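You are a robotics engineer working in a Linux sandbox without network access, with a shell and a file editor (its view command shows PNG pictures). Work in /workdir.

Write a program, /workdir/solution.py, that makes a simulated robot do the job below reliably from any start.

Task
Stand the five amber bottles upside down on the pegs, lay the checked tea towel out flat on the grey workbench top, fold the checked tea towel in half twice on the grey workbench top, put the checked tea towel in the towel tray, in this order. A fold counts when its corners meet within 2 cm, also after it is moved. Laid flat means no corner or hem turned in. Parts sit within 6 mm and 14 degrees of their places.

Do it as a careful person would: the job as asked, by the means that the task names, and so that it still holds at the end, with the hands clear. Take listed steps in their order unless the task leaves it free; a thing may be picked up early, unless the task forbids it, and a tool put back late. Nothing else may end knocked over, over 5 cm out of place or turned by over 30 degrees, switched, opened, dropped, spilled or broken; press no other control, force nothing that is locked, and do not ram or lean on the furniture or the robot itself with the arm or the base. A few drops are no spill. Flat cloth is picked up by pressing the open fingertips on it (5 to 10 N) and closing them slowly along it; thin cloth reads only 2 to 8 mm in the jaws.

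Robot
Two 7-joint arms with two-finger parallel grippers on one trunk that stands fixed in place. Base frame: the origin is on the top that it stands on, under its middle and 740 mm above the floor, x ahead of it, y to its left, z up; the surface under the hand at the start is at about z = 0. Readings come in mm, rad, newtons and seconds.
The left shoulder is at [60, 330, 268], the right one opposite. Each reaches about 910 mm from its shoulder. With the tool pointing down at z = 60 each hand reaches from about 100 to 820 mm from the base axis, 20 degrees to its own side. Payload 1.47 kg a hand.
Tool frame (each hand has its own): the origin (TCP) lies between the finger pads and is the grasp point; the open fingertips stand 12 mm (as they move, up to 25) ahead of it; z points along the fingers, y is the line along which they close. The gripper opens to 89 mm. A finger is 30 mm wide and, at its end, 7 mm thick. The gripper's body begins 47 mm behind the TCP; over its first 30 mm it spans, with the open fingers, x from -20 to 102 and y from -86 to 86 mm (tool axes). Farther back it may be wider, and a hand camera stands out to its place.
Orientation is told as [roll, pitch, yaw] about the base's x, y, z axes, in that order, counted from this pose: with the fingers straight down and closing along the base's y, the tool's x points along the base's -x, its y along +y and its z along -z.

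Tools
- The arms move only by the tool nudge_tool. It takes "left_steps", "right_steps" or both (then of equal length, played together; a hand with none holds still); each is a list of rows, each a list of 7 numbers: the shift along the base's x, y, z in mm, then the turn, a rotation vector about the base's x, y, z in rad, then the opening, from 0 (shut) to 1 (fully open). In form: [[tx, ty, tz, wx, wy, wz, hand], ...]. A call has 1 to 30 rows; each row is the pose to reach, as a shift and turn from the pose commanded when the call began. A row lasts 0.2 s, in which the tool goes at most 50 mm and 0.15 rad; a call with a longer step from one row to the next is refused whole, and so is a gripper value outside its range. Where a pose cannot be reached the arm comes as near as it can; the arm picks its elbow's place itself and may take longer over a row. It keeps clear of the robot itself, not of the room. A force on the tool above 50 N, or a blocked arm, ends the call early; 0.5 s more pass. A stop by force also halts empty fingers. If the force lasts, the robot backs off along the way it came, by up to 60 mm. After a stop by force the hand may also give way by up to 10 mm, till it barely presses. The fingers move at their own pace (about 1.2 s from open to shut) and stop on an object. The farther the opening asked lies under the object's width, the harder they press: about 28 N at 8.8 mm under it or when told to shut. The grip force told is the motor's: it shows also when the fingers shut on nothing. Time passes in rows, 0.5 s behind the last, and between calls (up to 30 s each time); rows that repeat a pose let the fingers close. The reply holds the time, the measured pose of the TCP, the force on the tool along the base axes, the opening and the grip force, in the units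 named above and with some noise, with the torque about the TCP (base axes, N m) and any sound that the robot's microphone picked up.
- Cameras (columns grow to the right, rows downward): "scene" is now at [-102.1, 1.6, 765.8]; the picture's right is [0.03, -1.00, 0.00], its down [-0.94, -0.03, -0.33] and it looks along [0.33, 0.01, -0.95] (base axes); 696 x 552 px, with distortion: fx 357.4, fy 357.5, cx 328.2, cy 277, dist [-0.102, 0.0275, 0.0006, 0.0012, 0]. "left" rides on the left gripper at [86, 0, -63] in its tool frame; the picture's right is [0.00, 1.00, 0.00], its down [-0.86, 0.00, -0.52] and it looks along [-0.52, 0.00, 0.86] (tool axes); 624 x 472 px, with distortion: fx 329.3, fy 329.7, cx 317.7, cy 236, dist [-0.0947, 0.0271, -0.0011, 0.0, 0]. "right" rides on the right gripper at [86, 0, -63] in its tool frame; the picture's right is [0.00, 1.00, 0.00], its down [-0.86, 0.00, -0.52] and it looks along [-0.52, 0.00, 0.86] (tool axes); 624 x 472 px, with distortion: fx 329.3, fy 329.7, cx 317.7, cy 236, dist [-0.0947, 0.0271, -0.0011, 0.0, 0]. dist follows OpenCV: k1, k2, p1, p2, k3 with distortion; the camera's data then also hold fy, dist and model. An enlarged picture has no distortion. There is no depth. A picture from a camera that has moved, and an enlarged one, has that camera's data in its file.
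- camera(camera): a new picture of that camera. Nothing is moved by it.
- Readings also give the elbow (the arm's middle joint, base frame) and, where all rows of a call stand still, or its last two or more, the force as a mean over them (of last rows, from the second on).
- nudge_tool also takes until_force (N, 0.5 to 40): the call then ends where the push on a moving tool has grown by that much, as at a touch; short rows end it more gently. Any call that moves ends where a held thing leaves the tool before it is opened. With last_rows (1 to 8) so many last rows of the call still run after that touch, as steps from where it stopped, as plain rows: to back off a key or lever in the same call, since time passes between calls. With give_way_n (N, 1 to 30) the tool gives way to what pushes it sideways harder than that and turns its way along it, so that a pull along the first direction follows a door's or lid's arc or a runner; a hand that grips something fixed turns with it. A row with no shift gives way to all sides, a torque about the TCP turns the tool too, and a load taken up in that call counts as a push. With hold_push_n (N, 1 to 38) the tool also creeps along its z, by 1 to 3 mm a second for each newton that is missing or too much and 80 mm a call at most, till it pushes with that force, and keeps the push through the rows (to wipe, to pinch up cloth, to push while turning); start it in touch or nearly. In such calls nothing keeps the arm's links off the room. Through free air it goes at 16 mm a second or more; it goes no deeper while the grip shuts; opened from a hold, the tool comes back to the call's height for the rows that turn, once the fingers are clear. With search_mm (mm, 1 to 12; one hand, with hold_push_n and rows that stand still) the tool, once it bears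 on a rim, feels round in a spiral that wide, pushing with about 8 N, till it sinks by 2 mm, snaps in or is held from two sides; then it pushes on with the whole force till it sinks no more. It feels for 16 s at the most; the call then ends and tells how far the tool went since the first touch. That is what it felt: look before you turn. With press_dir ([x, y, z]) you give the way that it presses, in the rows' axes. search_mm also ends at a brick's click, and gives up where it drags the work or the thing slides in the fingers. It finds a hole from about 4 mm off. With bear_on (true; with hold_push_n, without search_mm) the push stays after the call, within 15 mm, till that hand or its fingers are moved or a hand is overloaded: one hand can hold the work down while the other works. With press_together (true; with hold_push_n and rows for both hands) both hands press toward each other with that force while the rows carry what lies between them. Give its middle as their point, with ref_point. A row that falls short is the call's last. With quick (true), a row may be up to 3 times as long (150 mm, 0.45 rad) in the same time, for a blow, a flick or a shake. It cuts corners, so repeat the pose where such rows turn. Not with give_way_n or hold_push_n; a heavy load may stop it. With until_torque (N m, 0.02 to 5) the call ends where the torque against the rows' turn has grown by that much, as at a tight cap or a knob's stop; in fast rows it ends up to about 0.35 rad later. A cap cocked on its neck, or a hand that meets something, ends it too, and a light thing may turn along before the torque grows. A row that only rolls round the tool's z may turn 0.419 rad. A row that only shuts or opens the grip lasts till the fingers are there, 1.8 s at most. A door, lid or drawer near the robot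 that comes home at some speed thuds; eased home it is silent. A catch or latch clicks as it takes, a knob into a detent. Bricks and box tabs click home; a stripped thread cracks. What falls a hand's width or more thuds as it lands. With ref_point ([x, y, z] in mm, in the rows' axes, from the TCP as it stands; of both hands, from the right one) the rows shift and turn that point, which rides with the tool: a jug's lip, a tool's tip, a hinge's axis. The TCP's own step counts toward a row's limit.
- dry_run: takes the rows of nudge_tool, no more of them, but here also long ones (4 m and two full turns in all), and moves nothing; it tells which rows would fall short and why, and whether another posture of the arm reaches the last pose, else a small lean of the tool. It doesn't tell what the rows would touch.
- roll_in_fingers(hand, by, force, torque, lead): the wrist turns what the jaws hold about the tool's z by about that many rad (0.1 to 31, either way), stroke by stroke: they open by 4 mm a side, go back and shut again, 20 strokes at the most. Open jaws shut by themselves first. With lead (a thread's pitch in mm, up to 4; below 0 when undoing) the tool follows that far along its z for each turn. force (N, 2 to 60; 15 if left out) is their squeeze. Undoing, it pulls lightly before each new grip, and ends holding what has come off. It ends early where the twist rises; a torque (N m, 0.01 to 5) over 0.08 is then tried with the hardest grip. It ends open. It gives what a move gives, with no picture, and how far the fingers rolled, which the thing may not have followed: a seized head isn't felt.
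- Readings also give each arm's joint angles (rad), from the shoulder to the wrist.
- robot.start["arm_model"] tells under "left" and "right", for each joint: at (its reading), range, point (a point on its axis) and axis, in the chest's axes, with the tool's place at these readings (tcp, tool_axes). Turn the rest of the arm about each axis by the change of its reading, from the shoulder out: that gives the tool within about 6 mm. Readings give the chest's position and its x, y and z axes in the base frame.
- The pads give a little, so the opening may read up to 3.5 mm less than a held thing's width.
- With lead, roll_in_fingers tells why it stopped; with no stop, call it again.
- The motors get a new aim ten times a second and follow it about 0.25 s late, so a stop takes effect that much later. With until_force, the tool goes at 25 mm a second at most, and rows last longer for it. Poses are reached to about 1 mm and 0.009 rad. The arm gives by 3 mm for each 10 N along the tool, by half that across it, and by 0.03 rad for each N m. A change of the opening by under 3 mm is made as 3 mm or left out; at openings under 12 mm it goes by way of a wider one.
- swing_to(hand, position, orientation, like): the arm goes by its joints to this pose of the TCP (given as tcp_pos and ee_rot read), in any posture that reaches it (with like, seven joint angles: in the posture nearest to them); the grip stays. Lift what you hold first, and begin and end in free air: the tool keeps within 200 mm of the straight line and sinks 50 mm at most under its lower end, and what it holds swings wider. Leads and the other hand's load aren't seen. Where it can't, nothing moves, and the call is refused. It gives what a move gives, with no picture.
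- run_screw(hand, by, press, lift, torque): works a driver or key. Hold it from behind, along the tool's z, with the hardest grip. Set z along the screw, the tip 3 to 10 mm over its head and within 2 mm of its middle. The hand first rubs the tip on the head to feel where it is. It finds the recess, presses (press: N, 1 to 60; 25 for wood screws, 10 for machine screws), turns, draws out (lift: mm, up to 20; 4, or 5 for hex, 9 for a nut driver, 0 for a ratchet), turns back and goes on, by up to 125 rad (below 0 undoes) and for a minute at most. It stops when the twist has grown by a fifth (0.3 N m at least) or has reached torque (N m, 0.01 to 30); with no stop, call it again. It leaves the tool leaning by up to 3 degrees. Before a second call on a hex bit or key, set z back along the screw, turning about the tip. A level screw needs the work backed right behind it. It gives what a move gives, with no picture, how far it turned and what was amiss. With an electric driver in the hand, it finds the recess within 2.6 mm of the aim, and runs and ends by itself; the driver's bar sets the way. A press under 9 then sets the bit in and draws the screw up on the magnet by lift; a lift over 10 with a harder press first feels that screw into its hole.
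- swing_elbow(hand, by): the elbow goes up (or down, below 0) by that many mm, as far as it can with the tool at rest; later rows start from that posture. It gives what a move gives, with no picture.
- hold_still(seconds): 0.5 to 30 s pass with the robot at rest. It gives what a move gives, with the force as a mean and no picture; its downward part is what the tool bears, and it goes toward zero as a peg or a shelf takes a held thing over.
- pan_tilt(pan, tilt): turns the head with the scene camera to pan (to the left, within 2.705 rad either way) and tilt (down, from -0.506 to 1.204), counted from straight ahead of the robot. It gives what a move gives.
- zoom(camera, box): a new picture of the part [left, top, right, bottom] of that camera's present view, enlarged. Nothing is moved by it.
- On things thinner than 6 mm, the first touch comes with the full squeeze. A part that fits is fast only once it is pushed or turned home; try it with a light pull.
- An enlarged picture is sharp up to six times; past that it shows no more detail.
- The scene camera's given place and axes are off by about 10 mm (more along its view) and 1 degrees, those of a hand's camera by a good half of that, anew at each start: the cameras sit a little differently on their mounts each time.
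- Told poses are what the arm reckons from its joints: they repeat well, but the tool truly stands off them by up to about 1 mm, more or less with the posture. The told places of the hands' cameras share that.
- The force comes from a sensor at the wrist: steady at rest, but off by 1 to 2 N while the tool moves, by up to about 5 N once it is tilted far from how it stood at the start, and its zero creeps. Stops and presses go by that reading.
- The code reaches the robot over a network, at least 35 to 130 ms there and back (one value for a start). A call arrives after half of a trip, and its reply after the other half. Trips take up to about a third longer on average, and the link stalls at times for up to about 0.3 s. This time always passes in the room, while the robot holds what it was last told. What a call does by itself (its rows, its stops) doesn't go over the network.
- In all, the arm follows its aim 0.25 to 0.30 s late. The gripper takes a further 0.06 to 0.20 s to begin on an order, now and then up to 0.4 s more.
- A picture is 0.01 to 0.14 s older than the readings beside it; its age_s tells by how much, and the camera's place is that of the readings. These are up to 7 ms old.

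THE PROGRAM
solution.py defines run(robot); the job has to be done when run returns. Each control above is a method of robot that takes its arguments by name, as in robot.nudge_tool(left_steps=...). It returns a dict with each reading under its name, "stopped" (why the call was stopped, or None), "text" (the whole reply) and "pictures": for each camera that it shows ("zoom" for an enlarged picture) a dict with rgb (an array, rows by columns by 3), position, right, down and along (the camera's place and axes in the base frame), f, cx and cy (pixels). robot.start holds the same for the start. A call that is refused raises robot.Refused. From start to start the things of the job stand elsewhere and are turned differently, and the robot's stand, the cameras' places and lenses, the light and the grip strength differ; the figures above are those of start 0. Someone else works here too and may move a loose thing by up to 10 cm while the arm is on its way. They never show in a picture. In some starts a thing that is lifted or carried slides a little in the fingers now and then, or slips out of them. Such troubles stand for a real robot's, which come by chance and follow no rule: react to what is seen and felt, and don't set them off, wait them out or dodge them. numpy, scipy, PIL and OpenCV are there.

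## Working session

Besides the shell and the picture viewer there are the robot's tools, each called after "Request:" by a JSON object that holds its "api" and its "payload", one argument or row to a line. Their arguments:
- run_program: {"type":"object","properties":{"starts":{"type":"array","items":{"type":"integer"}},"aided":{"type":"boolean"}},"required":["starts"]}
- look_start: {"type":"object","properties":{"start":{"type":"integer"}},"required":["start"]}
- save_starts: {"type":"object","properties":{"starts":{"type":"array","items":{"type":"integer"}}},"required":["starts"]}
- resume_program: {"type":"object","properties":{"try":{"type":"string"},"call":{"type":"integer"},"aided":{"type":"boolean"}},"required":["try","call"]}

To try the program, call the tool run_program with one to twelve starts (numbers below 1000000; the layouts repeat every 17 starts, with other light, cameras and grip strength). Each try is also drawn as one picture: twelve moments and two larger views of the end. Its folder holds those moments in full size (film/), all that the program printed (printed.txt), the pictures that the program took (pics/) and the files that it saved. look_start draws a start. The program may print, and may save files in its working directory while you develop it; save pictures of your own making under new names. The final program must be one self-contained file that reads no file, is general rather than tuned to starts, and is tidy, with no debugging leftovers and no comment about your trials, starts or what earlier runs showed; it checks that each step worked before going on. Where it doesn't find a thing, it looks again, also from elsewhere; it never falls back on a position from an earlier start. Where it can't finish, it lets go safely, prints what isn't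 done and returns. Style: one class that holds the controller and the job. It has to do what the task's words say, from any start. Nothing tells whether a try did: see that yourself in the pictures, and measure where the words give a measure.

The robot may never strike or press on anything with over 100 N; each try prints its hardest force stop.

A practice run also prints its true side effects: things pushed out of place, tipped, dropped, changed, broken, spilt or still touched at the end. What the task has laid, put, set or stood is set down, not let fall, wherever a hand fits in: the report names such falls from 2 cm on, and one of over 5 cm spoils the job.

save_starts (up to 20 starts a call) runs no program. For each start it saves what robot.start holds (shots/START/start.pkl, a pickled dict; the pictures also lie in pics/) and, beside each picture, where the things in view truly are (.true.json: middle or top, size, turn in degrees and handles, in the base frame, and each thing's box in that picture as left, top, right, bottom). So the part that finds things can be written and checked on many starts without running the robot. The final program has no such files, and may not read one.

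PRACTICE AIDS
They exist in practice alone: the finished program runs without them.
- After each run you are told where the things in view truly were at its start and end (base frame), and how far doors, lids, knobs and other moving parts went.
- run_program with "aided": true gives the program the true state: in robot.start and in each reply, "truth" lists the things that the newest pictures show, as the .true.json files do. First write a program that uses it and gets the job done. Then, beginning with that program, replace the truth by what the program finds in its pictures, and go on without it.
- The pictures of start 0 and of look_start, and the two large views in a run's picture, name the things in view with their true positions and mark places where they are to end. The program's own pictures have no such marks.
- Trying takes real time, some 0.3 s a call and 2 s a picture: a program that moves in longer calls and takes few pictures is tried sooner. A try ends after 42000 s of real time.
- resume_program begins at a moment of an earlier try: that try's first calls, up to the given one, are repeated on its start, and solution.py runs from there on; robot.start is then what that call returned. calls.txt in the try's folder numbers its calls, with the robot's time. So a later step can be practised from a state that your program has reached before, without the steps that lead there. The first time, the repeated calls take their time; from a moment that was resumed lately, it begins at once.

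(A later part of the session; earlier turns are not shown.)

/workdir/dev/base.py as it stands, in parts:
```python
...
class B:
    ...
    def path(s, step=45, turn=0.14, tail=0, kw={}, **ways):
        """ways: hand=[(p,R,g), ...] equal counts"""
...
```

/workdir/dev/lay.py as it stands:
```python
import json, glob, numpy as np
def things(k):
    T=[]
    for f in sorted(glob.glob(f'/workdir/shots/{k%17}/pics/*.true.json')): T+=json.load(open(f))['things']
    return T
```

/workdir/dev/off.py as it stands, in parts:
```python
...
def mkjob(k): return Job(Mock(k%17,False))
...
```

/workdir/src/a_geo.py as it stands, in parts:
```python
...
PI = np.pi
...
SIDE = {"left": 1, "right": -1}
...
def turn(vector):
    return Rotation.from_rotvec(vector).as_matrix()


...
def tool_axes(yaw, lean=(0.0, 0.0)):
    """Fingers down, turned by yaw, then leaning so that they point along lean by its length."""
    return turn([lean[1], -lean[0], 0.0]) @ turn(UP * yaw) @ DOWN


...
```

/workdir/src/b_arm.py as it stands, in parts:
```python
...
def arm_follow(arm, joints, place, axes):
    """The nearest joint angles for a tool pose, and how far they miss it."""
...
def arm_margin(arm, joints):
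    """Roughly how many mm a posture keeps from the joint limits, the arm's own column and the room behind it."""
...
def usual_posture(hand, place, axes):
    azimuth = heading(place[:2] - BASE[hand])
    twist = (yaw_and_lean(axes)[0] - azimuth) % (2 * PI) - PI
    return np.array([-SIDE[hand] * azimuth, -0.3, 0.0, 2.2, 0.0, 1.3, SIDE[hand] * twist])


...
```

View /tmp/a.png

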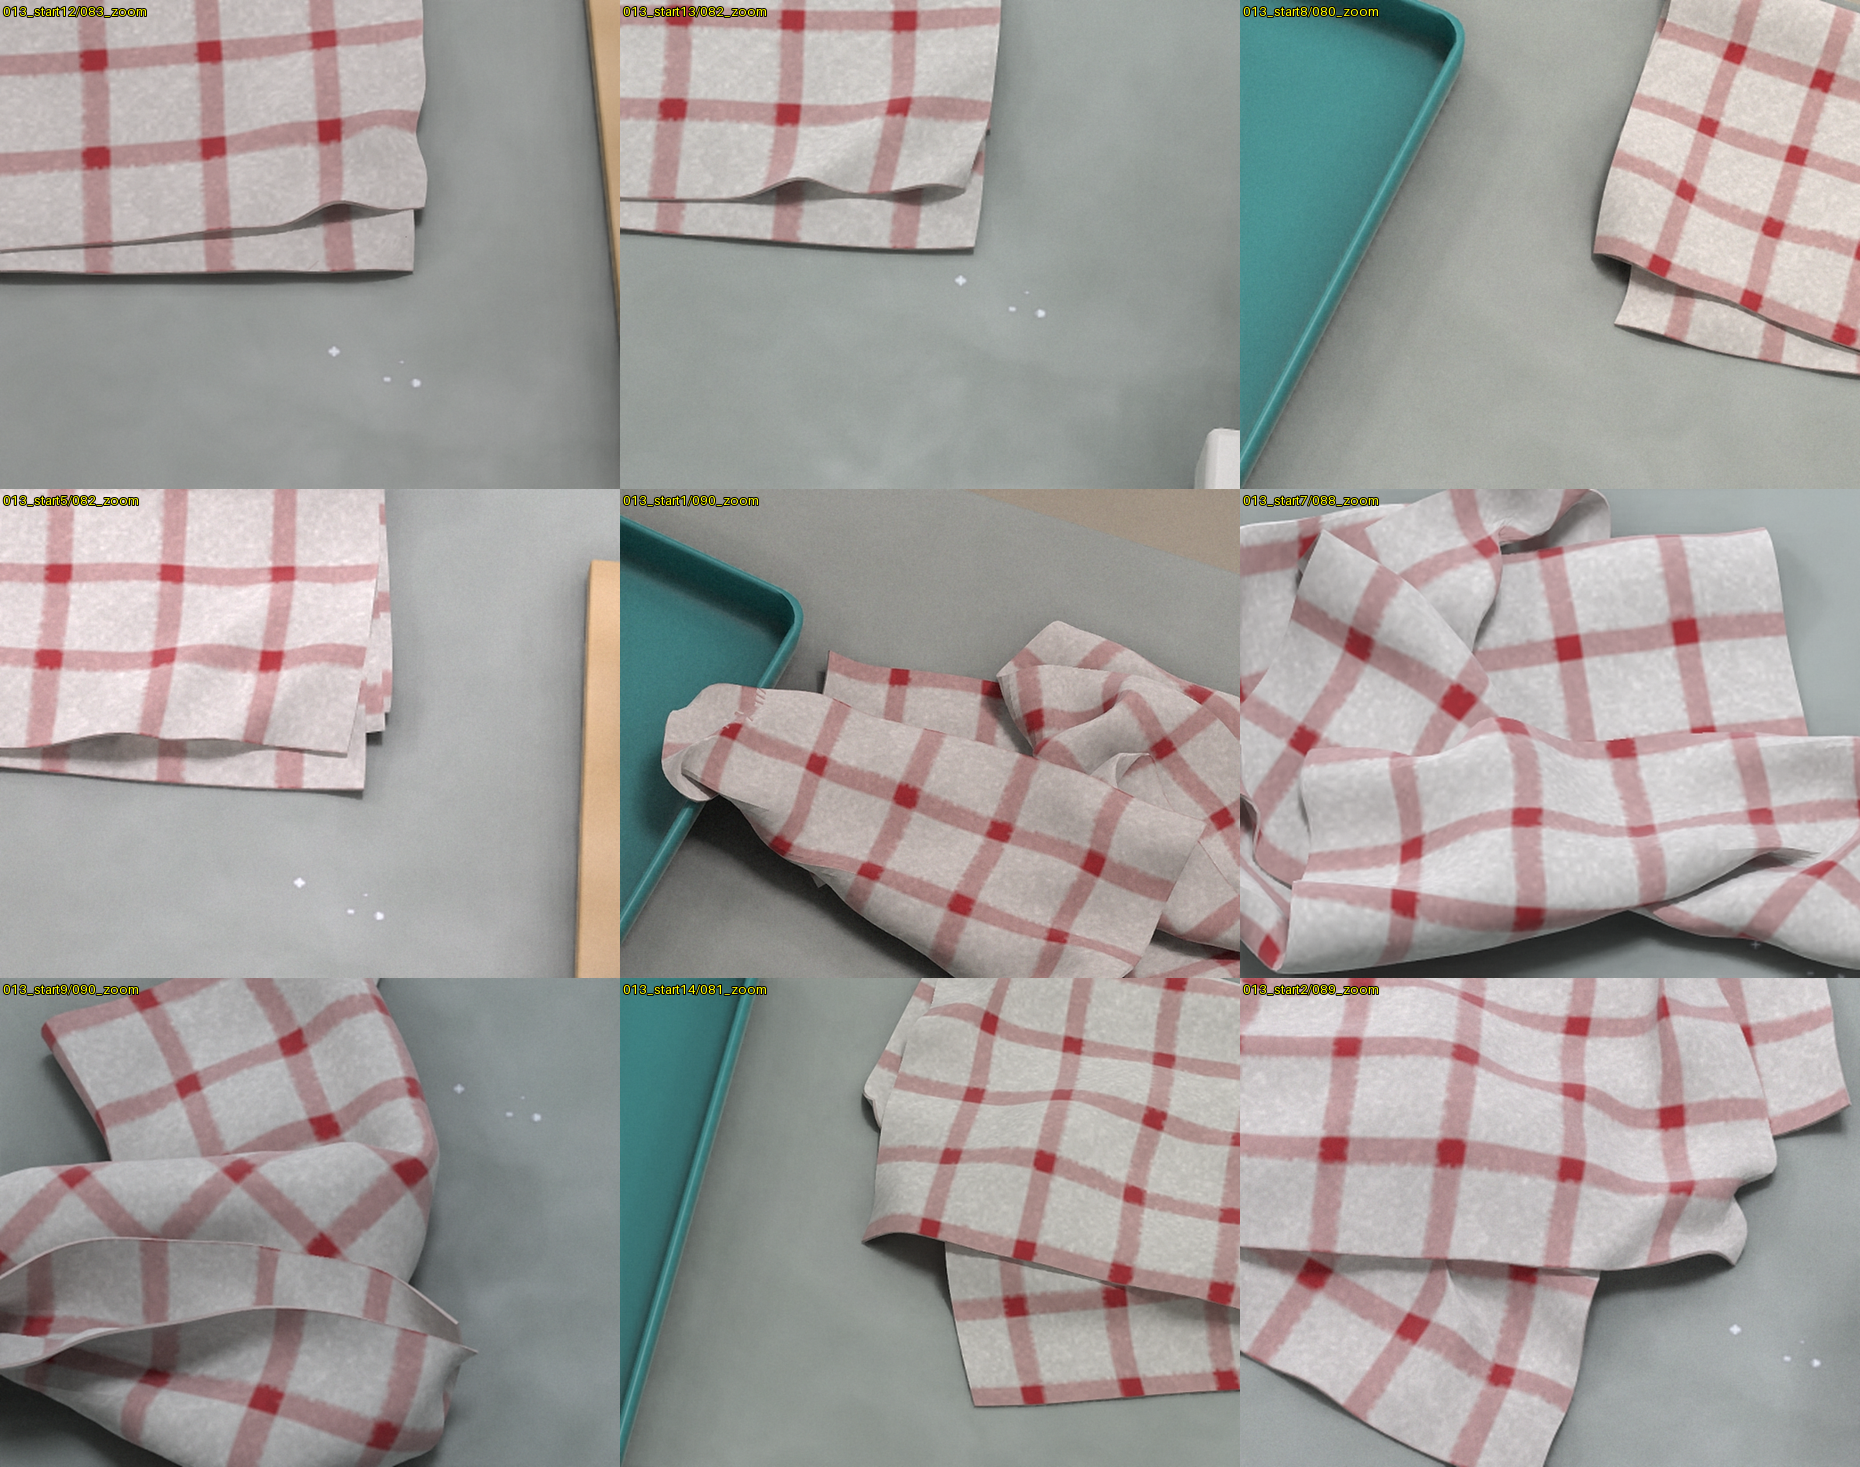

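```bash
cd /workdir; cat src/a_geo.py src/b_arm.py src/c_ctl.py
```

```text
"""Stands five bottles on the pegs of a draining rack, then spreads, folds and stows a checked tea towel.

Lengths are in mm, angles in rad, and places in the robot's base frame.
"""
import cv2
import numpy as np
from scipy import ndimage
from scipy.optimize import least_squares
from scipy.spatial.transform import Rotation

PI = np.pi
UP = np.array([0.0, 0.0, 1.0])
HANDS = ("left", "right")
SIDE = {"left": 1, "right": -1}
OTHER = {"left": "right", "right": "left"}
BASE = {"left": np.array([60.0, 330.0]), "right": np.array([60.0, -330.0])}
DOWN = np.diag([-1.0, 1.0, -1.0])
OPEN = 88.8

BOTTLE_LENGTH, BOTTLE_RADIUS, LIP_RADIUS, NECK_RADIUS = 92.0, 17.8, 10.2, 8.7
PEG_LENGTH, PEG_RADIUS, PEG_PITCH = 56.0, 3.5, 52.0
BOARD_HEIGHT = 8.7
CAMERA_STEPS = [1, 1, 1, 0.004, 0.004, 0.004]
RACK_STEPS = [1, 1, 1, 0.01, 0.01, 0.01]


# ---------------------------------------------------------------- geometry

def unit(v):
    v = np.asarray(v, float)
    return v / np.maximum(np.linalg.norm(v, axis=-1, keepdims=True), 1e-9)


def norm(v):
    return np.linalg.norm(v, axis=-1)


def heading(v):
    return np.arctan2(v[1], v[0])


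def toward(angle):
    return np.array([np.cos(angle), np.sin(angle)])


def wrap(angle):
    return (angle + PI) % (2 * PI) - PI


def turn(vector):
    return Rotation.from_rotvec(vector).as_matrix()


def turn_vector(matrix):
    return Rotation.from_matrix(matrix).as_rotvec()


def tool_axes(yaw, lean=(0.0, 0.0)):
    """Fingers down, turned by yaw, then leaning so that they point along lean by its length."""
    return turn([lean[1], -lean[0], 0.0]) @ turn(UP * yaw) @ DOWN


def yaw_and_lean(axes):
    lean = unit(axes[:2, 2]) * np.arccos(np.clip(-axes[2, 2], -1, 1))
    return heading(-(tool_axes(0.0, lean) @ DOWN).T @ axes[:, 0]), lean


def finger_lead(width):
    """How far the fingertips stand ahead of the tool's centre at this opening."""
    return float(np.interp(width, [0, 40, 55, 70, 80, 89], [25, 24.5, 22.5, 19.3, 16, 12]))


def robust_fit(errors, guess, steps, widths=(3.0, 0.8)):
    """Least squares that gives less and less weight to outliers; steps are the unknowns' typical sizes."""
    guess, steps = np.asarray(guess, float), np.asarray(steps, float)
    x = np.full(len(guess), 100.0)
    for width in widths:
        x = least_squares(lambda x: errors(guess + (x - 100) * steps), x, loss="cauchy", f_scale=width,
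                          diff_step=2e-3, max_nfev=30).x
    return guess + (x - 100) * steps


# ---------------------------------------------------------------- pictures

def corrected(view, error):
    """The view with its camera shifted and turned on its mount."""
    mount = view["mount"]
    return dict(view, place=view["place"] + mount @ error[:3], axes=turn(mount @ error[3:]) @ view["axes"])


def project(view, points):
    q = (np.asarray(points, float) - view["place"]) @ view["axes"]
    x, y = [np.clip(q[..., i] / np.maximum(q[..., 2], 1.0), -2, 2) for i in (0, 1)]
    k1, k2, p1, p2, k3 = view["dist"]
    r = x * x + y * y
    gain = 1 + r * (k1 + r * (k2 + r * k3))
    return np.stack([x * gain + 2 * p1 * x * y + p2 * (r + 2 * x * x),
                     y * gain + 2 * p2 * x * y + p1 * (r + 2 * y * y)], -1) * view["focus"] + view["centre"]


def rays(view, pixels):
    flat = ((np.asarray(pixels, float) - view["centre"]) / view["focus"]).reshape(-1, 1, 2)
    xy = cv2.undistortPoints(flat, np.eye(3), view["dist"]).reshape(np.shape(pixels))
    return unit(np.concatenate([xy, np.ones_like(xy[..., :1])], -1) @ view["axes"].T)


def on_plane(view, pixels, z):
    ray = rays(view, pixels)
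    return view["place"] + ray * (z - view["place"][2]) / np.minimum(ray[..., 2:], -0.02)


def in_picture(view, pixels, margin=0):
    return ((pixels >= margin) & (pixels <= np.array(view["rgb"].shape[1::-1]) - 1 - margin)).all(-1)


def sample(image, pixels):
    return ndimage.map_coordinates(image, [pixels[..., 1], pixels[..., 0]], order=1, mode="nearest")


def signed_distance(mask):
    """Pixels to the mask's outline, negative inside."""
    mask = mask.astype(np.uint8)
    inside, outside = [cv2.distanceTransform(m, cv2.DIST_L2, 0) for m in (mask, 1 - mask)]
    return np.clip(np.where(mask > 0, 0.5 - inside, outside - 0.5), -200, 200)


def disc(radius):
    return cv2.getStructuringElement(cv2.MORPH_ELLIPSE, (2 * int(radius) + 1,) * 2)


def morph(mask, operation, radius):
    return cv2.morphologyEx(mask.astype(np.uint8), operation, disc(radius)) > 0


def blobs(mask, least):
    """The pixels (column, row) of each connected part with at least so many, the largest first."""
    count, labels, stats, _ = cv2.connectedComponentsWithStats(mask.astype(np.uint8))
    order = [i for i in 1 + np.argsort(-stats[1:count, 4]) if stats[i, 4] >= least]
    return [np.argwhere(labels == i)[:, ::-1].astype(float) for i in order]


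def channels(rgb, blur=0.8):
    return cv2.split(cv2.GaussianBlur(rgb.astype(np.float32), (0, 0), blur) + 1.0)


def dark_mask(rgb):
    """Dark things, with their edges half way between them and what lies behind."""
    light = np.maximum.reduce(channels(rgb, 0.7))
    return light < np.clip((cv2.erode(light, disc(3)) + cv2.dilate(light, disc(3))) / 2, 62, 112)


def peg_mask(rgb):
    r, g, b = channels(rgb, 0.7)
    green = (g - np.maximum(r, b)) / g
    return green > np.maximum(0.45 * cv2.dilate(green, disc(3)), 0.14)


def bottle_mask(rgb):
    r, g, b = channels(rgb, 1.2)
    dark = dark_mask(rgb)
    amber = dark & (r > 1.18 * g) & (r > g + 7) & (r - g > 1.6 * (g - b))
    return ndimage.binary_fill_holes(dark & morph(amber, cv2.MORPH_DILATE, 4))


def wood_mask(rgb):
    r, g, b = channels(rgb)
    return (r > 1.08 * g) & (g > 1.15 * b)


def finger_outline():
    """Points on the edges of the open fingers that the hand camera sees against the room, in tool axes."""
    y = OPEN / 2
    edges = [((10.6, y, 12), (-10.6, y, 12), 8), ((-14.6, y, 8), (-14.6, y, -12), 8),
             ((14.7, y + 7.8, 10), (14.7, y + 7.8, 1), 5), ((14.7, y + 8.9, -7), (14.7, y + 8.9, -16), 5),
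             ((14.7, y + 3, 12.1), (14.7, y + 6, 12.1), 4)]
    points = np.vstack([np.linspace(*edge) for edge in edges])
    return np.vstack([points, points * [1, -1, 1]])


def lathe_outline(eye, foot, axis, sides, ends):
    """Outline of a turned shape seen from eye; sides and ends are pairs of (distance along the axis, radius)."""
    along, radius = np.array(list(sides) + list(ends), float).T[:, :, None]
    middle = foot + along * axis
    across = unit(np.cross(axis, middle - eye))
    points = [middle[:-2] + sign * radius[:-2] * across[:-2] for sign in (1, -1)]
    for i, way in ((-2, -1), (-1, 1)):
        bulge = np.cross(axis, across[i]) * way * np.sign((middle[i] - eye) @ axis)
        points.append([middle[i] + radius[i] * (np.cos(a) * bulge + np.sin(a) * across[i]) for a in (-0.7, -0.35, 0, 0.35, 0.7)])
    return np.vstack(points)


def bottle_outline(eye, foot, axis, held=False):
    """A bottle's outline; of a held one only the part that stands clear of the fingers."""
    body = [(s, BOTTLE_RADIUS - 0.25) for s in np.linspace(36 if held else 5, 53, 6)]
    neck = [(77, NECK_RADIUS), (81, NECK_RADIUS), (87, LIP_RADIUS), (90, LIP_RADIUS)]
    points = lathe_outline(eye, foot, axis, body + neck, [(0.8, BOTTLE_RADIUS - 1), (BOTTLE_LENGTH - 0.4, LIP_RADIUS)])
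    return np.delete(points, np.s_[-10:-5], 0) if held else points


def peg_outline(eye, tip, axis):
    sides = [(s - PEG_LENGTH, PEG_RADIUS) for s in (4, 13, 22, 31, 40, 48)]
    return lathe_outline(eye, tip, axis, sides, [(-PEG_LENGTH, PEG_RADIUS), (-0.5, 1.2)])


def rack_frame(rack):
    """The five peg tips and the rack's axes (x along the row, z along the pegs) for (middle tip, yaw, lean)."""
    axes = turn([rack[5], -rack[4], 0.0]) @ turn(UP * rack[3])
    return rack[:3] + np.arange(-2, 3)[:, None] * PEG_PITCH * axes[:, 0], axes


# ---------------------------------------------------------------- the arm and the room that it needs

def arm_pose(arm, joints):
    """The tool's place and axes, and each joint's place and axis."""
    axes, shift, places, ways = np.eye(3), np.zeros(3), [], []
    for point, axis, step in zip(arm["point"], arm["axis"], turn(arm["axis"] * (joints - arm["at"])[:, None])):
        places.append(axes @ point + shift)
        ways.append(axes @ axis)
        shift, axes = shift + axes @ (point - step @ point), axes @ step
    return axes @ arm["tcp"] + shift, axes @ arm["tool_axes"], np.array(places), np.array(ways)


def arm_follow(arm, joints, place, axes):
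    """The nearest joint angles for a tool pose, and how far they miss it."""
    for _ in range(40):
        tcp, tool, places, ways = arm_pose(arm, joints)
        miss = np.r_[(place - tcp) / 300, turn_vector(axes @ tool.T)]
        if norm(miss) < 3e-3:
            break
        slope = np.vstack([np.cross(ways, tcp - places).T / 300, ways.T])
        step = slope.T @ np.linalg.solve(slope @ slope.T + 1e-3 * np.eye(6), miss)
        joints = joints + step * min(1.0, 0.2 / np.abs(step).max())
    return joints, 300 * norm(miss)


def elbow_room(arm, joints):
    """How many mm the upper arm keeps from the room behind the robot."""
    return arm_pose(arm, joints)[2][2:4, 0].min() + 135


def arm_margin(arm, joints):
    """Roughly how many mm a posture keeps from the joint limits, the arm's own column and the room behind it."""
    tcp, tool, places, _ = arm_pose(arm, joints)
    limits = 300 * np.minimum(joints - arm["range"][:, 0], arm["range"][:, 1] - joints).min() - 15
    hand = np.vstack([tcp - np.outer([0, 100, 180, 250], tool[:, 2]), places[5]])
    column = np.minimum(*[segment_distance(hand, places[1], end).min() for end in (places[1] * [1, 1, 0], places[2])])
    return min(limits, column - 135, elbow_room(arm, joints))


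def usual_posture(hand, place, axes):
    azimuth = heading(place[:2] - BASE[hand])
    twist = (yaw_and_lean(axes)[0] - azimuth) % (2 * PI) - PI
    return np.array([-SIDE[hand] * azimuth, -0.3, 0.0, 2.2, 0.0, 1.3, SIDE[hand] * twist])


def segment_distance(points, start, end):
    way = end - start
    share = np.clip((points - start) @ way / max(way @ way, 1e-9), 0, 1)
    return norm(points - start - share[..., None] * way)


def hand_balls(width):
    """Balls (x, y, z, radius) in tool axes that cover the hand; the first twelve are the fingers."""
    y = width / 2
    fingers = [(x, side * (y + 4.5), z, 4.5) for x in (-11, 11) for side in (1, -1) for z in (20, 0, -20)]
    pairs = [(0, y + 16, -38, 18), (0, y + 22, -62, 20), (0, 18, -62, 20), (0, 22, -105, 38), (0, 18, -140, 40),
             (82, 8, -66, 20), (94, 8, -78, 20)]
    single = [(-45, 0, -115, 20), (50, 0, -105, 25), (0, 0, -190, 50), (0, 0, -250, 55)]
    return np.array(fingers + [(x, side * y, z, r) for x, y, z, r in pairs for side in (1, -1)] + single, float)


def clearance(place, axes, width, rack, bottles):
    """The least gap between the hand and the rack, the bottles (foot, axis) and what lies on the top."""
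    balls = hand_balls(width)
    points = place + balls[:, :3] @ axes.T
    tips, frame = rack_frame(rack)
    block = np.abs((points - tips[2]) @ frame + [0, 0, PEG_LENGTH + 15]) - [135, 35, 15]
    gaps = [norm(np.maximum(block, 0))] + [segment_distance(points, t, t - PEG_LENGTH * frame[:, 2]) - PEG_RADIUS for t in tips]
    for foot, axis in bottles:
        gaps.append(segment_distance(points, foot + 8 * axis, foot + 52 * axis) - BOTTLE_RADIUS)
        gaps.append(segment_distance(points, foot + 60 * axis, foot + 88 * axis) - LIP_RADIUS)
    away = norm(points[:, None, :2] - np.array([*tips, *[foot for foot, _ in bottles]])[:, :2]).min(1)
    gaps = np.min(gaps, 0) - balls[:, 3]
    floor = points[:, 2] - balls[:, 3] - np.interp(away, [130, 190], [16, 70])
    return min(gaps[:12].min() + 6, gaps[12:].min(), floor[12:].min())


def grasp_pose(foot, axis, tilt):
    """The hand over a lying bottle's foot, its fingers tilted toward the neck and its camera on that side."""
    axes = tool_axes(heading(axis) + PI, tilt * axis[:2])
    corner = foot + axis * (6 + 10 * np.tan(tilt)) - 9 * UP
    return corner - axes @ [-14.5, 0, 24.0], axes


def peg_pose(held, tip, along, approach):
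    """The hand that stands a held bottle (foot and axis in tool axes) on a peg, pointing toward approach."""
    foot, axis = held
    ahead = np.r_[toward(approach), 0.0]
    across = unit(np.cross(along, ahead))
    closing = unit([0, 1, 0] - axis[1] * axis)
    axes = np.c_[-along, across, np.cross(-along, across)] @ np.c_[axis, closing, np.cross(axis, closing)].T
    return tip + along * (BOTTLE_LENGTH - PEG_LENGTH) - axes @ foot, axes


class Job:
    """The controller and the job."""

    def __init__(self, robot):
        self.robot = robot
        self.now = robot.start
        self.width = {hand: min(OPEN, self.now[hand + "_gripper_width"]) for hand in HANDS}
        self.camera_error = {camera: np.zeros(6) for camera in (*HANDS, "scene")}
        chest = np.array(self.now["chest position"], float)
        self.arms = {hand: dict(at=np.array(m["at"]), range=np.array(m["range"]), point=m["point"] + chest,
                                axis=unit(m["axis"]), tcp=m["tcp"] + chest,
                                tool_axes=Rotation.from_matrix(np.array(m["tool_axes"]).T).as_matrix())
                     for hand, m in ((hand, robot.start["arm_model"][hand]) for hand in HANDS)}
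        self.rack = None
        self.filled = []
        self.bottles = []

    # ------------------------------------------------------------ controller

    def call(self, name, **arguments):
        reply = getattr(self.robot, name)(**arguments)
        if "left_tcp_pos" in reply:
            self.now = reply
        return reply

    def pose(self, hand):
        return (np.array(self.now[hand + "_tcp_pos"], float),
                Rotation.from_euler("xyz", self.now[hand + "_ee_rot"]).as_matrix() @ DOWN)

    def place(self, hand):
        return self.pose(hand)[0]

    def joints(self, hand):
        return np.array(self.now[hand + "_joint angles"], float)

    def gap(self, hand):
        return self.now[hand + "_gripper_width"]

    def rows(self, options=None, **rows):
        """Plays rows of (shift, turn, opening in mm); tells whether they ran to their end."""
        steps = {hand + "_steps": [[*map(float, row[:6]), float(np.clip(row[6] / OPEN, 0, 1))] for row in table]
                 for hand, table in rows.items()}
        stopped = self.call("nudge_tool", **steps, **(options or {}))["stopped"]
        for hand, table in rows.items():
            self.width[hand] = table[-1][6]
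        return not stopped

    def trace(self, step, ways):
        """Cuts ways of (place, axes, opening) into rows; None keeps a value. The wrist never turns through its stop."""
        last, traced = {}, {hand: [] for hand in ways}
        for hand in ways:
            place, axes = self.pose(hand)
            yaw, lean = yaw_and_lean(axes)
            joints = self.joints(hand)
            near = heading(place[:2] - BASE[hand]) + PI + SIDE[hand] * (joints[6] + joints[4] * np.cos(joints[5]))
            last[hand] = np.r_[place, lean, near + wrap(yaw - near), self.width[hand]]
        for poses in zip(*ways.values()):
            goal = {hand: last[hand].copy() for hand in ways}
            for target, (hand, (place, axes, width)) in zip(goal.values(), zip(ways, poses)):
                if place is not None:
                    target[:3] = place
                if axes is not None:
                    yaw, target[3:5] = yaw_and_lean(axes)
                    near = heading(target[:2] - BASE[hand]) + PI
                    target[5] = near + wrap(yaw - near)
                if width is not None:
                    target[6] = last[hand][6] = width
            change = [goal[hand] - last[hand] for hand in ways]
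            count = int(max(max(norm(c[:3]) / step, (norm(c[3:5]) + abs(c[5]) * min(1, norm(c[3:5]))) / 0.14,
                                norm(c[3:6]) / 0.135) for c in change)) + 1
            for hand in ways:
                traced[hand] += [(s[:3], tool_axes(s[5], s[3:5]), s[6]) for s in np.linspace(last[hand], goal[hand], count + 1)[1:]]
            last = goal
        return traced

    def free_rows(self, hand, poses):
        """How many of these poses the arm can follow before its elbow drifts too far back."""
        joints = self.joints(hand)
        for count, (place, axes, _) in enumerate(poses):
            joints = arm_follow(self.arms[hand], joints, place, axes)[0]
            if elbow_room(self.arms[hand], joints) < 0:
                return count
        return len(poses)

    def attempt(self, step=45, rest=0, options=None, **ways):
        """Moves the hands along their ways together; tells whether they got there."""
        left = {hand: poses + poses[-1:] * rest for hand, poses in self.trace(step, ways).items()}
        origin = {hand: self.pose(hand) for hand in ways}
        while any(left.values()):
            for hand in ways:
                if self.free_rows(hand, left[hand][:4]) < len(left[hand][:4]):
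                    self.swing(hand, origin[hand])
            count = min(self.free_rows(hand, left[hand][:30]) for hand in ways)
            if count == 0:
                return False
            rows = {hand: [[*(place - origin[hand][0]), *turn_vector(axes @ origin[hand][1].T), width]
                           for place, axes, width in poses[:count]] for hand, poses in left.items()}
            origin = {hand: poses[count - 1][:2] for hand, poses in left.items()}
            left = {hand: poses[count:] for hand, poses in left.items()}
            if not self.rows(options, **rows) or any(norm(self.place(hand) - origin[hand][0]) > 15 for hand in ways):
                return False
        return True

    def go(self, step=45, rest=0, **ways):
        if not self.attempt(step, rest, **ways):
            raise RuntimeError("a move ended early: %s" % self.now["stopped"])

    def raised(self, hand, by, width=None):
        return self.place(hand) + by * UP, None, width

    def grip(self, hand, width):
        self.rows(**{hand: [[0, 0, 0, 0, 0, 0, width]]})

    def over(self, hand, place, yaw, width=None, tuck=0.0):
        """A pose with the fingers as upright as the arm allows there."""
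        place = np.array(place, float)
        out = place[:2] - BASE[hand]
        twist = np.clip((SIDE[hand] * (yaw - heading(out)) + 0.4) % (2 * PI) - 0.4, 0.55, 2 * PI - 0.55)
        near = np.interp(norm(out) + np.interp(place[2], [80, 180], [40, 0]), [110, 150, 200, 250, 300], [0.85, 0.72, 0.5, 0.25, 0])
        far = max(0.0, norm(out) - np.interp(place[2], [30, 200, 300, 400, 480, 560], [680, 650, 610, 530, 460, 350])) / 260
        return place, tool_axes(heading(out) + SIDE[hand] * twist, far * unit(out) - [near + tuck, 0]), width

    def swing(self, hand, pose):
        """Goes to a pose by the joints, into the posture that the arm usually has there."""
        place, axes = pose[:2]
        self.call("swing_to", hand=hand, position=place.tolist(), like=usual_posture(hand, place, axes).tolist(),
                  orientation=Rotation.from_matrix(axes @ DOWN).as_euler("xyz").tolist())

    def reach_margin(self, hand, place, axes):
        joints, miss = arm_follow(self.arms[hand], usual_posture(hand, place, axes), place, axes)
        return arm_margin(self.arms[hand], joints) - 10 * max(0.0, miss - 1)

    # ------------------------------------------------------------ cameras

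    def view(self, camera, picture):
        tcp, mount = (np.zeros(3), np.eye(3)) if camera == "scene" else self.pose(camera)
        return corrected(dict(rgb=picture["rgb"], place=np.array(picture["position"], float), tcp=tcp, mount=mount,
                              axes=np.array([picture["right"], picture["down"], picture["along"]], float).T,
                              focus=np.array([picture["f"], picture.get("fy", picture["f"])], float),
                              centre=np.array([picture["cx"], picture["cy"]], float),
                              dist=np.array(picture.get("dist", [0] * 5), float)), self.camera_error[camera])

    def look(self, camera):
        return self.view(camera, self.call("camera", camera=camera)["pictures"][camera])

    def look_from(self, hand, place, yaw):
        self.go(rest=1, **{hand: [self.over(hand, place, yaw)]})
        return self.look(hand)

    def finger_errors(self, views):
        """How far the open fingers' outline lies off in these views, as a function of the camera's error."""
        distance = signed_distance(dark_mask(np.maximum.reduce([view["rgb"] for view in views])))
        view = views[-1]
        points = view["tcp"] + finger_outline() @ view["mount"].T

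        def errors(error):
            if error.ndim > 1:
                return sample(distance, project(view, points - error[:, None] @ view["mount"].T))
            return np.r_[sample(distance, project(corrected(view, error), points)), error[:3] / 8, error[3:] / 0.004]
        return errors

    def calibrate(self, hand, views):
        """Finds where the hand's camera really sits from its own fingers; returns the views corrected."""
        errors = self.finger_errors(views)
        shifts = np.mgrid[(slice(-18, 19, 1.5),) * 3].reshape(3, -1).T
        shift = shifts[np.minimum(np.abs(errors(shifts)), 8).sum(1).argmin()]
        error = robust_fit(errors, np.r_[shift, 0, 0, 0], CAMERA_STEPS)
        self.camera_error[hand] += error
        return [corrected(view, error) for view in views]
```

```bash
cd /workdir && cat dev/mk.py dev/kin.py dev/off.py
```

```text
"""mk.py v|q starts : kinematic dry run of solution.py with an ideal towel"""
import sys, os; sys.path.insert(0, '/workdir/dev'); from kin import *; from lay import things
g = {}; exec(open('/workdir/solution.py').read(), g); os.chdir('/tmp'); J = g['Job']
def shot(self, tag, wide=False, y=None):
    y = self.lane; w = -1 if y > 0 else 1
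    return np.array(dict(heap=[[270, -32 - 100 * (y < 0), 1]] * 4, tip=[[0, 0, 0]] * 2 + [[290, y + 70, 1]] * 2, laid=[[490, y - 130, 95]] * 3 + [[295, y + 15, 1]],
        flat=[[105, y - 145, 1], [535, y - 154, 1], [535, y + 154, 1], [105, y + 145, 1]], flat2=[[85, y - 145, 1], [535, y - 154, 1], [535, y + 154, 1], [85, y + 145, 1]],
        fold1=[[520, y - w * 100, 1], [520, y - w * 100, 1], [212, y - w * 100, 1], [212, y - w * 100, 1]], fold2=[[350, y - w * 110, 1]] * 4).get(tag, [[0, 0, 0]] * 4), float)
J.shot = shot
for k in sys.argv[2:]:
    print('==', k); m = Mock(int(k), sys.argv[1] == 'v'); m.truth = m.start['truth'] = things(int(k)); g['LOG'].clear(); g['run'](m); print('calls', m.n, 'time', round(m.t))
import numpy as np, pickle
from scipy.spatial.transform import Rotation as Rot
class Arm:
    def __init__(s, m, chest):
        s.at = np.array(m['at']); s.lim = np.array(m['range']); s.pt = np.array(m['point']) + chest; s.ax = np.array(m['axis'])
        s.ax /= np.linalg.norm(s.ax, axis=1)[:, None]
        s.tcp = np.array(m['tcp']) + chest; s.R = Rot.from_matrix(np.array(m['tool_axes']).T).as_matrix()
    def fk(s, q):
        R = np.eye(3); t = np.zeros(3); P = []; A = []
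        for p, a, d in zip(s.pt, s.ax, q - s.at):
            P.append(R @ p + t); A.append(R @ a)
            K = np.array([[0, -a[2], a[1]], [a[2], 0, -a[0]], [-a[1], a[0], 0]]); M = np.eye(3) + np.sin(d) * K + (1 - np.cos(d)) * K @ K
            t = R @ (p - M @ p) + t; R = R @ M
        return R @ s.tcp + t, R @ s.R, np.array(P), np.array(A)
    def ik(s, q, p, R, W=np.ones(7)):
        q = np.array(q, float)
        for i in range(60):
            t, M, P, A = s.fk(q)
            e = np.r_[(p - t) / 300, Rot.from_matrix(R @ M.T).as_rotvec()]
            if np.abs(e).max() < 1e-3: break
            J = np.vstack([np.cross(A, t - P).T / 300, A.T]) * W
            free = np.ones(7)
            for _ in range(2):
                Jf = J * free
                d = W * free * (Jf.T @ np.linalg.solve(Jf @ Jf.T + 1e-3 * np.eye(6), e))
                hit = ((q + d < s.lim[:, 0] + .02) & (d < 0)) | ((q + d > s.lim[:, 1] - .02) & (d > 0))
                if not hit.any(): break
                free[hit] = 0
            q = np.clip(q + d * min(1, 0.1 / np.abs(d).max()), s.lim[:, 0], s.lim[:, 1])
        return q, np.linalg.norm(e[:3]) * 300, np.linalg.norm(e[3:])
def seg_dist(a, b, c, d):
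    t = np.linspace(0, 1, 9)[:, None]
    return np.linalg.norm((a + (b - a) * t)[:, None] - (c + (d - c) * t)[None], axis=2).min()
def caps(arm, q):
    t, R, P, A = arm.fk(q); z = R[:, 2]; x = R[:, 0]; y = R[:, 1]
    return [('fing', t + 15 * z, t - 40 * z, 30), ('link', t - 55 * z - 45 * y, t - 55 * z + 45 * y, 25), ('body', t - 85 * z, t - 240 * z, 52), ('cam', t + 86 * x - 63 * z, t + 40 * x - 130 * z, 22), ('wrist', t - 247 * z, P[5], 60), ('fore', P[5], P[3], 60), ('upper', P[3], P[1], 60), ('base', P[1] * [1, 1, 0], P[1], 60)]
class Mock:
    """kinematics only"""
    class Refused(Exception): pass
    def __init__(s, k, verbose=True):
        s.start = pickle.load(open(f'/workdir/shots/{k}/start.pkl', 'rb')); s.v = verbose
        import json; s.truth = json.load(open(f'/workdir/shots/{k}/pics/000_scene.true.json'))['things']; s.start['truth'] = s.truth
        s.arm = {h: Arm(s.start['arm_model'][h], np.array(s.start['chest position'])) for h in ('left', 'right')}
        s.q = {h: np.array(s.start[h + '_joint angles']) for h in s.arm}; s.w = {h: 88.8 for h in s.arm}; s.t = 0; s.n = 0
    def rep(s, **k):
        r = dict(stopped=None, text='', time=s.t, pictures={}, truth=s.truth)
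        for h in s.arm:
            t, R, P, A = s.arm[h].fk(s.q[h])
            r.update({h + '_tcp_pos': t.round(1).tolist(), h + '_ee_rot': Rot.from_matrix(R @ np.diag([-1., 1, -1])).as_euler('xyz').round(3).tolist(), h + '_ft_force': [0, 0, 0], h + '_gripper_width': s.w[h], h + '_elbow': P[3].round().tolist(), h + '_joint angles': s.q[h].round(3).tolist()})
        r.update(k); return r
    def nudge_tool(s, left_steps=None, right_steps=None, **kw):
        s.n += 1; rows = {h: r for h, r in (('left', left_steps), ('right', right_steps)) if r}; org = {h: s.arm[h].fk(s.q[h])[:2] for h in rows}
        notes = {}; gap = (1e9,); eb = 1e9
        for i in range(len(next(iter(rows.values())))):
            for h in rows:
                r = np.array(rows[h][i]); pr = np.array(rows[h][i - 1]) if i else np.zeros(7)
                if np.linalg.norm(r[:3] - pr[:3]) > (150 if kw.get('quick') else 50) or (Rot.from_rotvec(r[3:6]) * Rot.from_rotvec(pr[3:6]).inv()).magnitude() > 0.15: notes['STEP'] = i
                q0 = s.q[h]; s.q[h], ep, er = s.arm[h].ik(s.q[h], org[h][0] + r[:3], Rot.from_rotvec(r[3:6]).as_matrix() @ org[h][1]); s.w[h] = max(3, r[6] * 88.8)
                if ep > 2 or er > .02: notes.setdefault('SHORT ' + h, (i, round(ep), round(er, 2)))
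                if np.abs(s.q[h] - q0).max() > 0.45: notes.setdefault('FAST ' + h, i)
                if (np.minimum(s.q[h] - s.arm[h].lim[:, 0], s.arm[h].lim[:, 1] - s.q[h]) < 0.05).any(): notes.setdefault('LIMIT ' + h, (i, int(np.argmin(np.minimum(s.q[h] - s.arm[h].lim[:, 0], s.arm[h].lim[:, 1] - s.q[h]))) + 1))
                eb = min(eb, s.arm[h].fk(s.q[h])[2][3][0])
            gap = min(gap, min((round(seg_dist(a[1], a[2], b[1], b[2]) - a[3] - b[3]), a[0], b[0]) for a in caps(s.arm['left'], s.q['left']) for b in caps(s.arm['right'], s.q['right'])))
            s.t += 0.2
        s.t += 0.6; r = s.rep()
        if gap[0] < 25: notes['GAP'] = gap
        if eb < -100: notes['ELBOW'] = round(eb)
        if s.v or notes: print(s.n, notes, *[h[0] + str(np.round(r[h + '_tcp_pos']).astype(int).tolist()) + (str(np.round(r[h + '_joint angles'], 2).tolist()) if s.v else '') for h in rows])
        return r
    def camera(s, camera): s.n += 1; return s.rep(pictures={camera: s.start['pictures'][camera]})
    def zoom(s, camera, box): s.n += 1; return s.rep(pictures={'zoom': s.start['pictures'][camera]})
    def hold_still(s, seconds): s.n += 1; return s.rep()
    def pan_tilt(s, **k): s.n += 1; return s.rep()
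    def swing_to(s, hand, position, orientation, like):
        s.n += 1; R = Rot.from_euler('xyz', orientation).as_matrix() @ np.diag([-1., 1, -1])
        s.q[hand], ep, er = s.arm[hand].ik(like, np.array(position), R); s.t += 3
        if s.v or ep > 2: print(s.n, 'swing', hand, round(ep), np.round(like, 2), s.q[hand].round(2))
        return s.rep()
import sys,pickle,time; sys.path.insert(0,'/workdir/dev'); from tag import *
from kin import Mock
exec(open('/workdir/solution.py').read())
def mkjob(k): return Job(Mock(k%17,False))
def mk(job,t):
    job.now=t['rep']
    if 'err' in t: job.camera_error[t['cam']]=t['err'].copy()
    return job.view(t['cam'],load(t))
```

```bash
cd /workdir && cat > /tmp/k.py <<'E'
import sys; sys.path.insert(0,'/workdir/dev')
exec(open('/workdir/dev/off.py').read())
job=mkjob(3); m=job.robot
# tool pointing down and inward (-x) by th, splayed toward the middle by sp; closing axis in x-z plane
def axes(hand,th,sp,yaw):
    R=turn([0,th,0])@tool_axes(yaw)     # rotate about y: z axis (0,0,-1)->(-sin,0,-cos)
    n=R[:,1]*np.sign(R[0,1])
    for s in (1,-1):
        Q=turn(n*sp*s)@R
        if Q[1,2]*SIDE[hand]<=1e-9: return Q
for sp in (0,.2,.4):
  print('splay',sp)
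  for y in (-250,-160,-100,-40,0,30,60,100):
    out=[]
    for yaw in (PI/2,-PI/2):
        best=None
        for th in np.arange(0,1.2,.05):
            p=np.array([560.,y,-15]); R=axes('right',th,sp,yaw)
            q,miss=arm_follow(job.arms['right'],usual_posture('right',p,R),p,R)
            if miss<1.5 and arm_margin(job.arms['right'],q)>0 and q[3]>0.6: best=(round(th,2),np.round(q,2).tolist())
        out.append(best)
    print(' right y',y,out)
print(job.arms['right']['range'])
E
python3 /tmp/k.py
```

```text
splay 0
 right y -250 [(np.float64(0.85), [0.11, 1.33, 0.0, 0.69, 0.09, 1.96, 1.68]), (np.float64(0.85), [0.11, 1.33, 0.0, 0.69, 0.09, 1.96, -1.46])]
 right y -160 [(np.float64(0.75), [0.24, 1.25, 0.0, 0.82, 0.17, 1.81, 1.79]), (np.float64(0.75), [0.24, 1.25, 0.0, 0.82, 0.17, 1.81, -1.35])]
 right y -100 [(np.float64(0.7), [0.33, 1.28, 0.01, 0.74, 0.21, 1.78, 1.88]), (np.float64(0.7), [0.33, 1.28, 0.01, 0.74, 0.21, 1.79, -1.26])]
 right y -40 [(np.float64(0.6), [0.42, 1.26, 0.01, 0.77, 0.23, 1.67, 1.95]), (np.float64(0.6), [0.42, 1.26, 0.01, 0.76, 0.23, 1.67, -1.19])]
 right y 0 [(np.float64(0.55), [0.47, 1.31, 0.02, 0.66, 0.23, 1.66, 2.02]), (np.float64(0.55), [0.47, 1.31, 0.02, 0.66, 0.23, 1.66, -1.12])]
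 right y 30 [(np.float64(0.45), [0.53, 1.23, 0.01, 0.8, 0.21, 1.51, 2.05]), (np.float64(0.45), [0.53, 1.23, 0.01, 0.79, 0.21, 1.51, -1.09])]
 right y 60 [(np.float64(0.4), [0.57, 1.27, 0.02, 0.72, 0.2, 1.5, 2.1]), (np.float64(0.4), [0.57, 1.27, 0.02, 0.71, 0.2, 1.5, -1.04])]
 right y 100 [(np.float64(0.3), [0.64, 1.28, 0.02, 0.68, 0.16, 1.42, 2.17]), (np.float64(0.3), [0.64, 1.29, 0.02, 0.68, 0.16, 1.42, -0.97])]
splay 0.2
 right y -250 [(np.float64(0.9), [0.03, 1.4, 0.01, 0.61, 0.24, 2.02, 1.71]), (np.float64(0.9), [0.03, 1.4, 0.01, 0.6, 0.24, 2.02, -1.43])]
 right y -160 [(np.float64(0.85), [0.16, 1.34, 0.01, 0.7, 0.33, 1.9, 1.8]), (np.float64(0.85), [0.16, 1.34, 0.01, 0.69, 0.33, 1.9, -1.34])]
 right y -100 [(np.float64(0.8), [0.24, 1.34, 0.02, 0.69, 0.38, 1.84, 1.87]), (np.float64(0.8), [0.24, 1.34, 0.02, 0.69, 0.38, 1.84, -1.27])]
 right y -40 [(np.float64(0.7), [0.34, 1.28, 0.02, 0.77, 0.4, 1.69, 1.92]), (np.float64(0.7), [0.34, 1.28, 0.02, 0.77, 0.4, 1.69, -1.22])]
 right y 0 [(np.float64(0.65), [0.4, 1.3, 0.02, 0.72, 0.41, 1.65, 1.97]), (np.float64(0.65), [0.4, 1.3, 0.02, 0.72, 0.41, 1.65, -1.17])]
 right y 30 [(np.float64(0.6), [0.44, 1.31, 0.03, 0.7, 0.41, 1.6, 2.0]), (np.float64(0.6), [0.44, 1.31, 0.03, 0.7, 0.41, 1.6, -1.14])]
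 right y 60 [(np.float64(0.55), [0.49, 1.34, 0.04, 0.63, 0.4, 1.57, 2.05]), (np.float64(0.55), [0.49, 1.34, 0.04, 0.63, 0.4, 1.57, -1.1])]
 right y 100 [(np.float64(0.45), [0.55, 1.31, 0.04, 0.68, 0.37, 1.44, 2.08]), (np.float64(0.45), [0.55, 1.32, 0.04, 0.65, 0.37, 1.45, -1.06])]
splay 0.4
 right y -250 [(np.float64(0.95), [-0.05, 1.41, 0.02, 0.64, 0.39, 2.02, 1.73]), (np.float64(0.95), [-0.05, 1.41, 0.02, 0.63, 0.39, 2.02, -1.41])]
 right y -160 [(np.float64(0.95), [0.08, 1.42, 0.03, 0.62, 0.49, 1.97, 1.85]), (np.float64(0.95), [0.08, 1.42, 0.03, 0.62, 0.49, 1.97, -1.29])]
 right y -100 [(np.float64(0.9), [0.17, 1.37, 0.02, 0.71, 0.54, 1.86, 1.88]), (np.float64(0.9), [0.17, 1.37, 0.02, 0.7, 0.54, 1.86, -1.26])]
 right y -40 [(np.float64(0.85), [0.26, 1.4, 0.03, 0.65, 0.58, 1.79, 1.95]), (np.float64(0.85), [0.26, 1.4, 0.03, 0.64, 0.58, 1.8, -1.19])]
 right y 0 [(np.float64(0.8), [0.32, 1.4, 0.04, 0.62, 0.59, 1.73, 1.98]), (np.float64(0.8), [0.32, 1.4, 0.04, 0.62, 0.59, 1.73, -1.16])]
 right y 30 [(np.float64(0.75), [0.36, 1.39, 0.04, 0.62, 0.6, 1.67, 2.0]), (np.float64(0.75), [0.36, 1.4, 0.04, 0.62, 0.6, 1.67, -1.14])]
 right y 60 [(np.float64(0.65), [0.42, 1.29, 0.04, 0.78, 0.59, 1.51, 1.97]), (np.float64(0.65), [0.42, 1.29, 0.04, 0.78, 0.59, 1.51, -1.17])]
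 right y 100 [(np.float64(0.6), [0.47, 1.37, 0.05, 0.65, 0.58, 1.48, 2.03]), (np.float64(0.6), [0.47, 1.37, 0.06, 0.64, 0.58, 1.49, -1.11])]
[[-3.054  3.054]
 [-2.025  2.059]
 [-3.054  3.054]
 [-0.052  3.159]
 [-3.054  3.054]
 [-1.658  3.107]
 [-3.054  3.054]]
```

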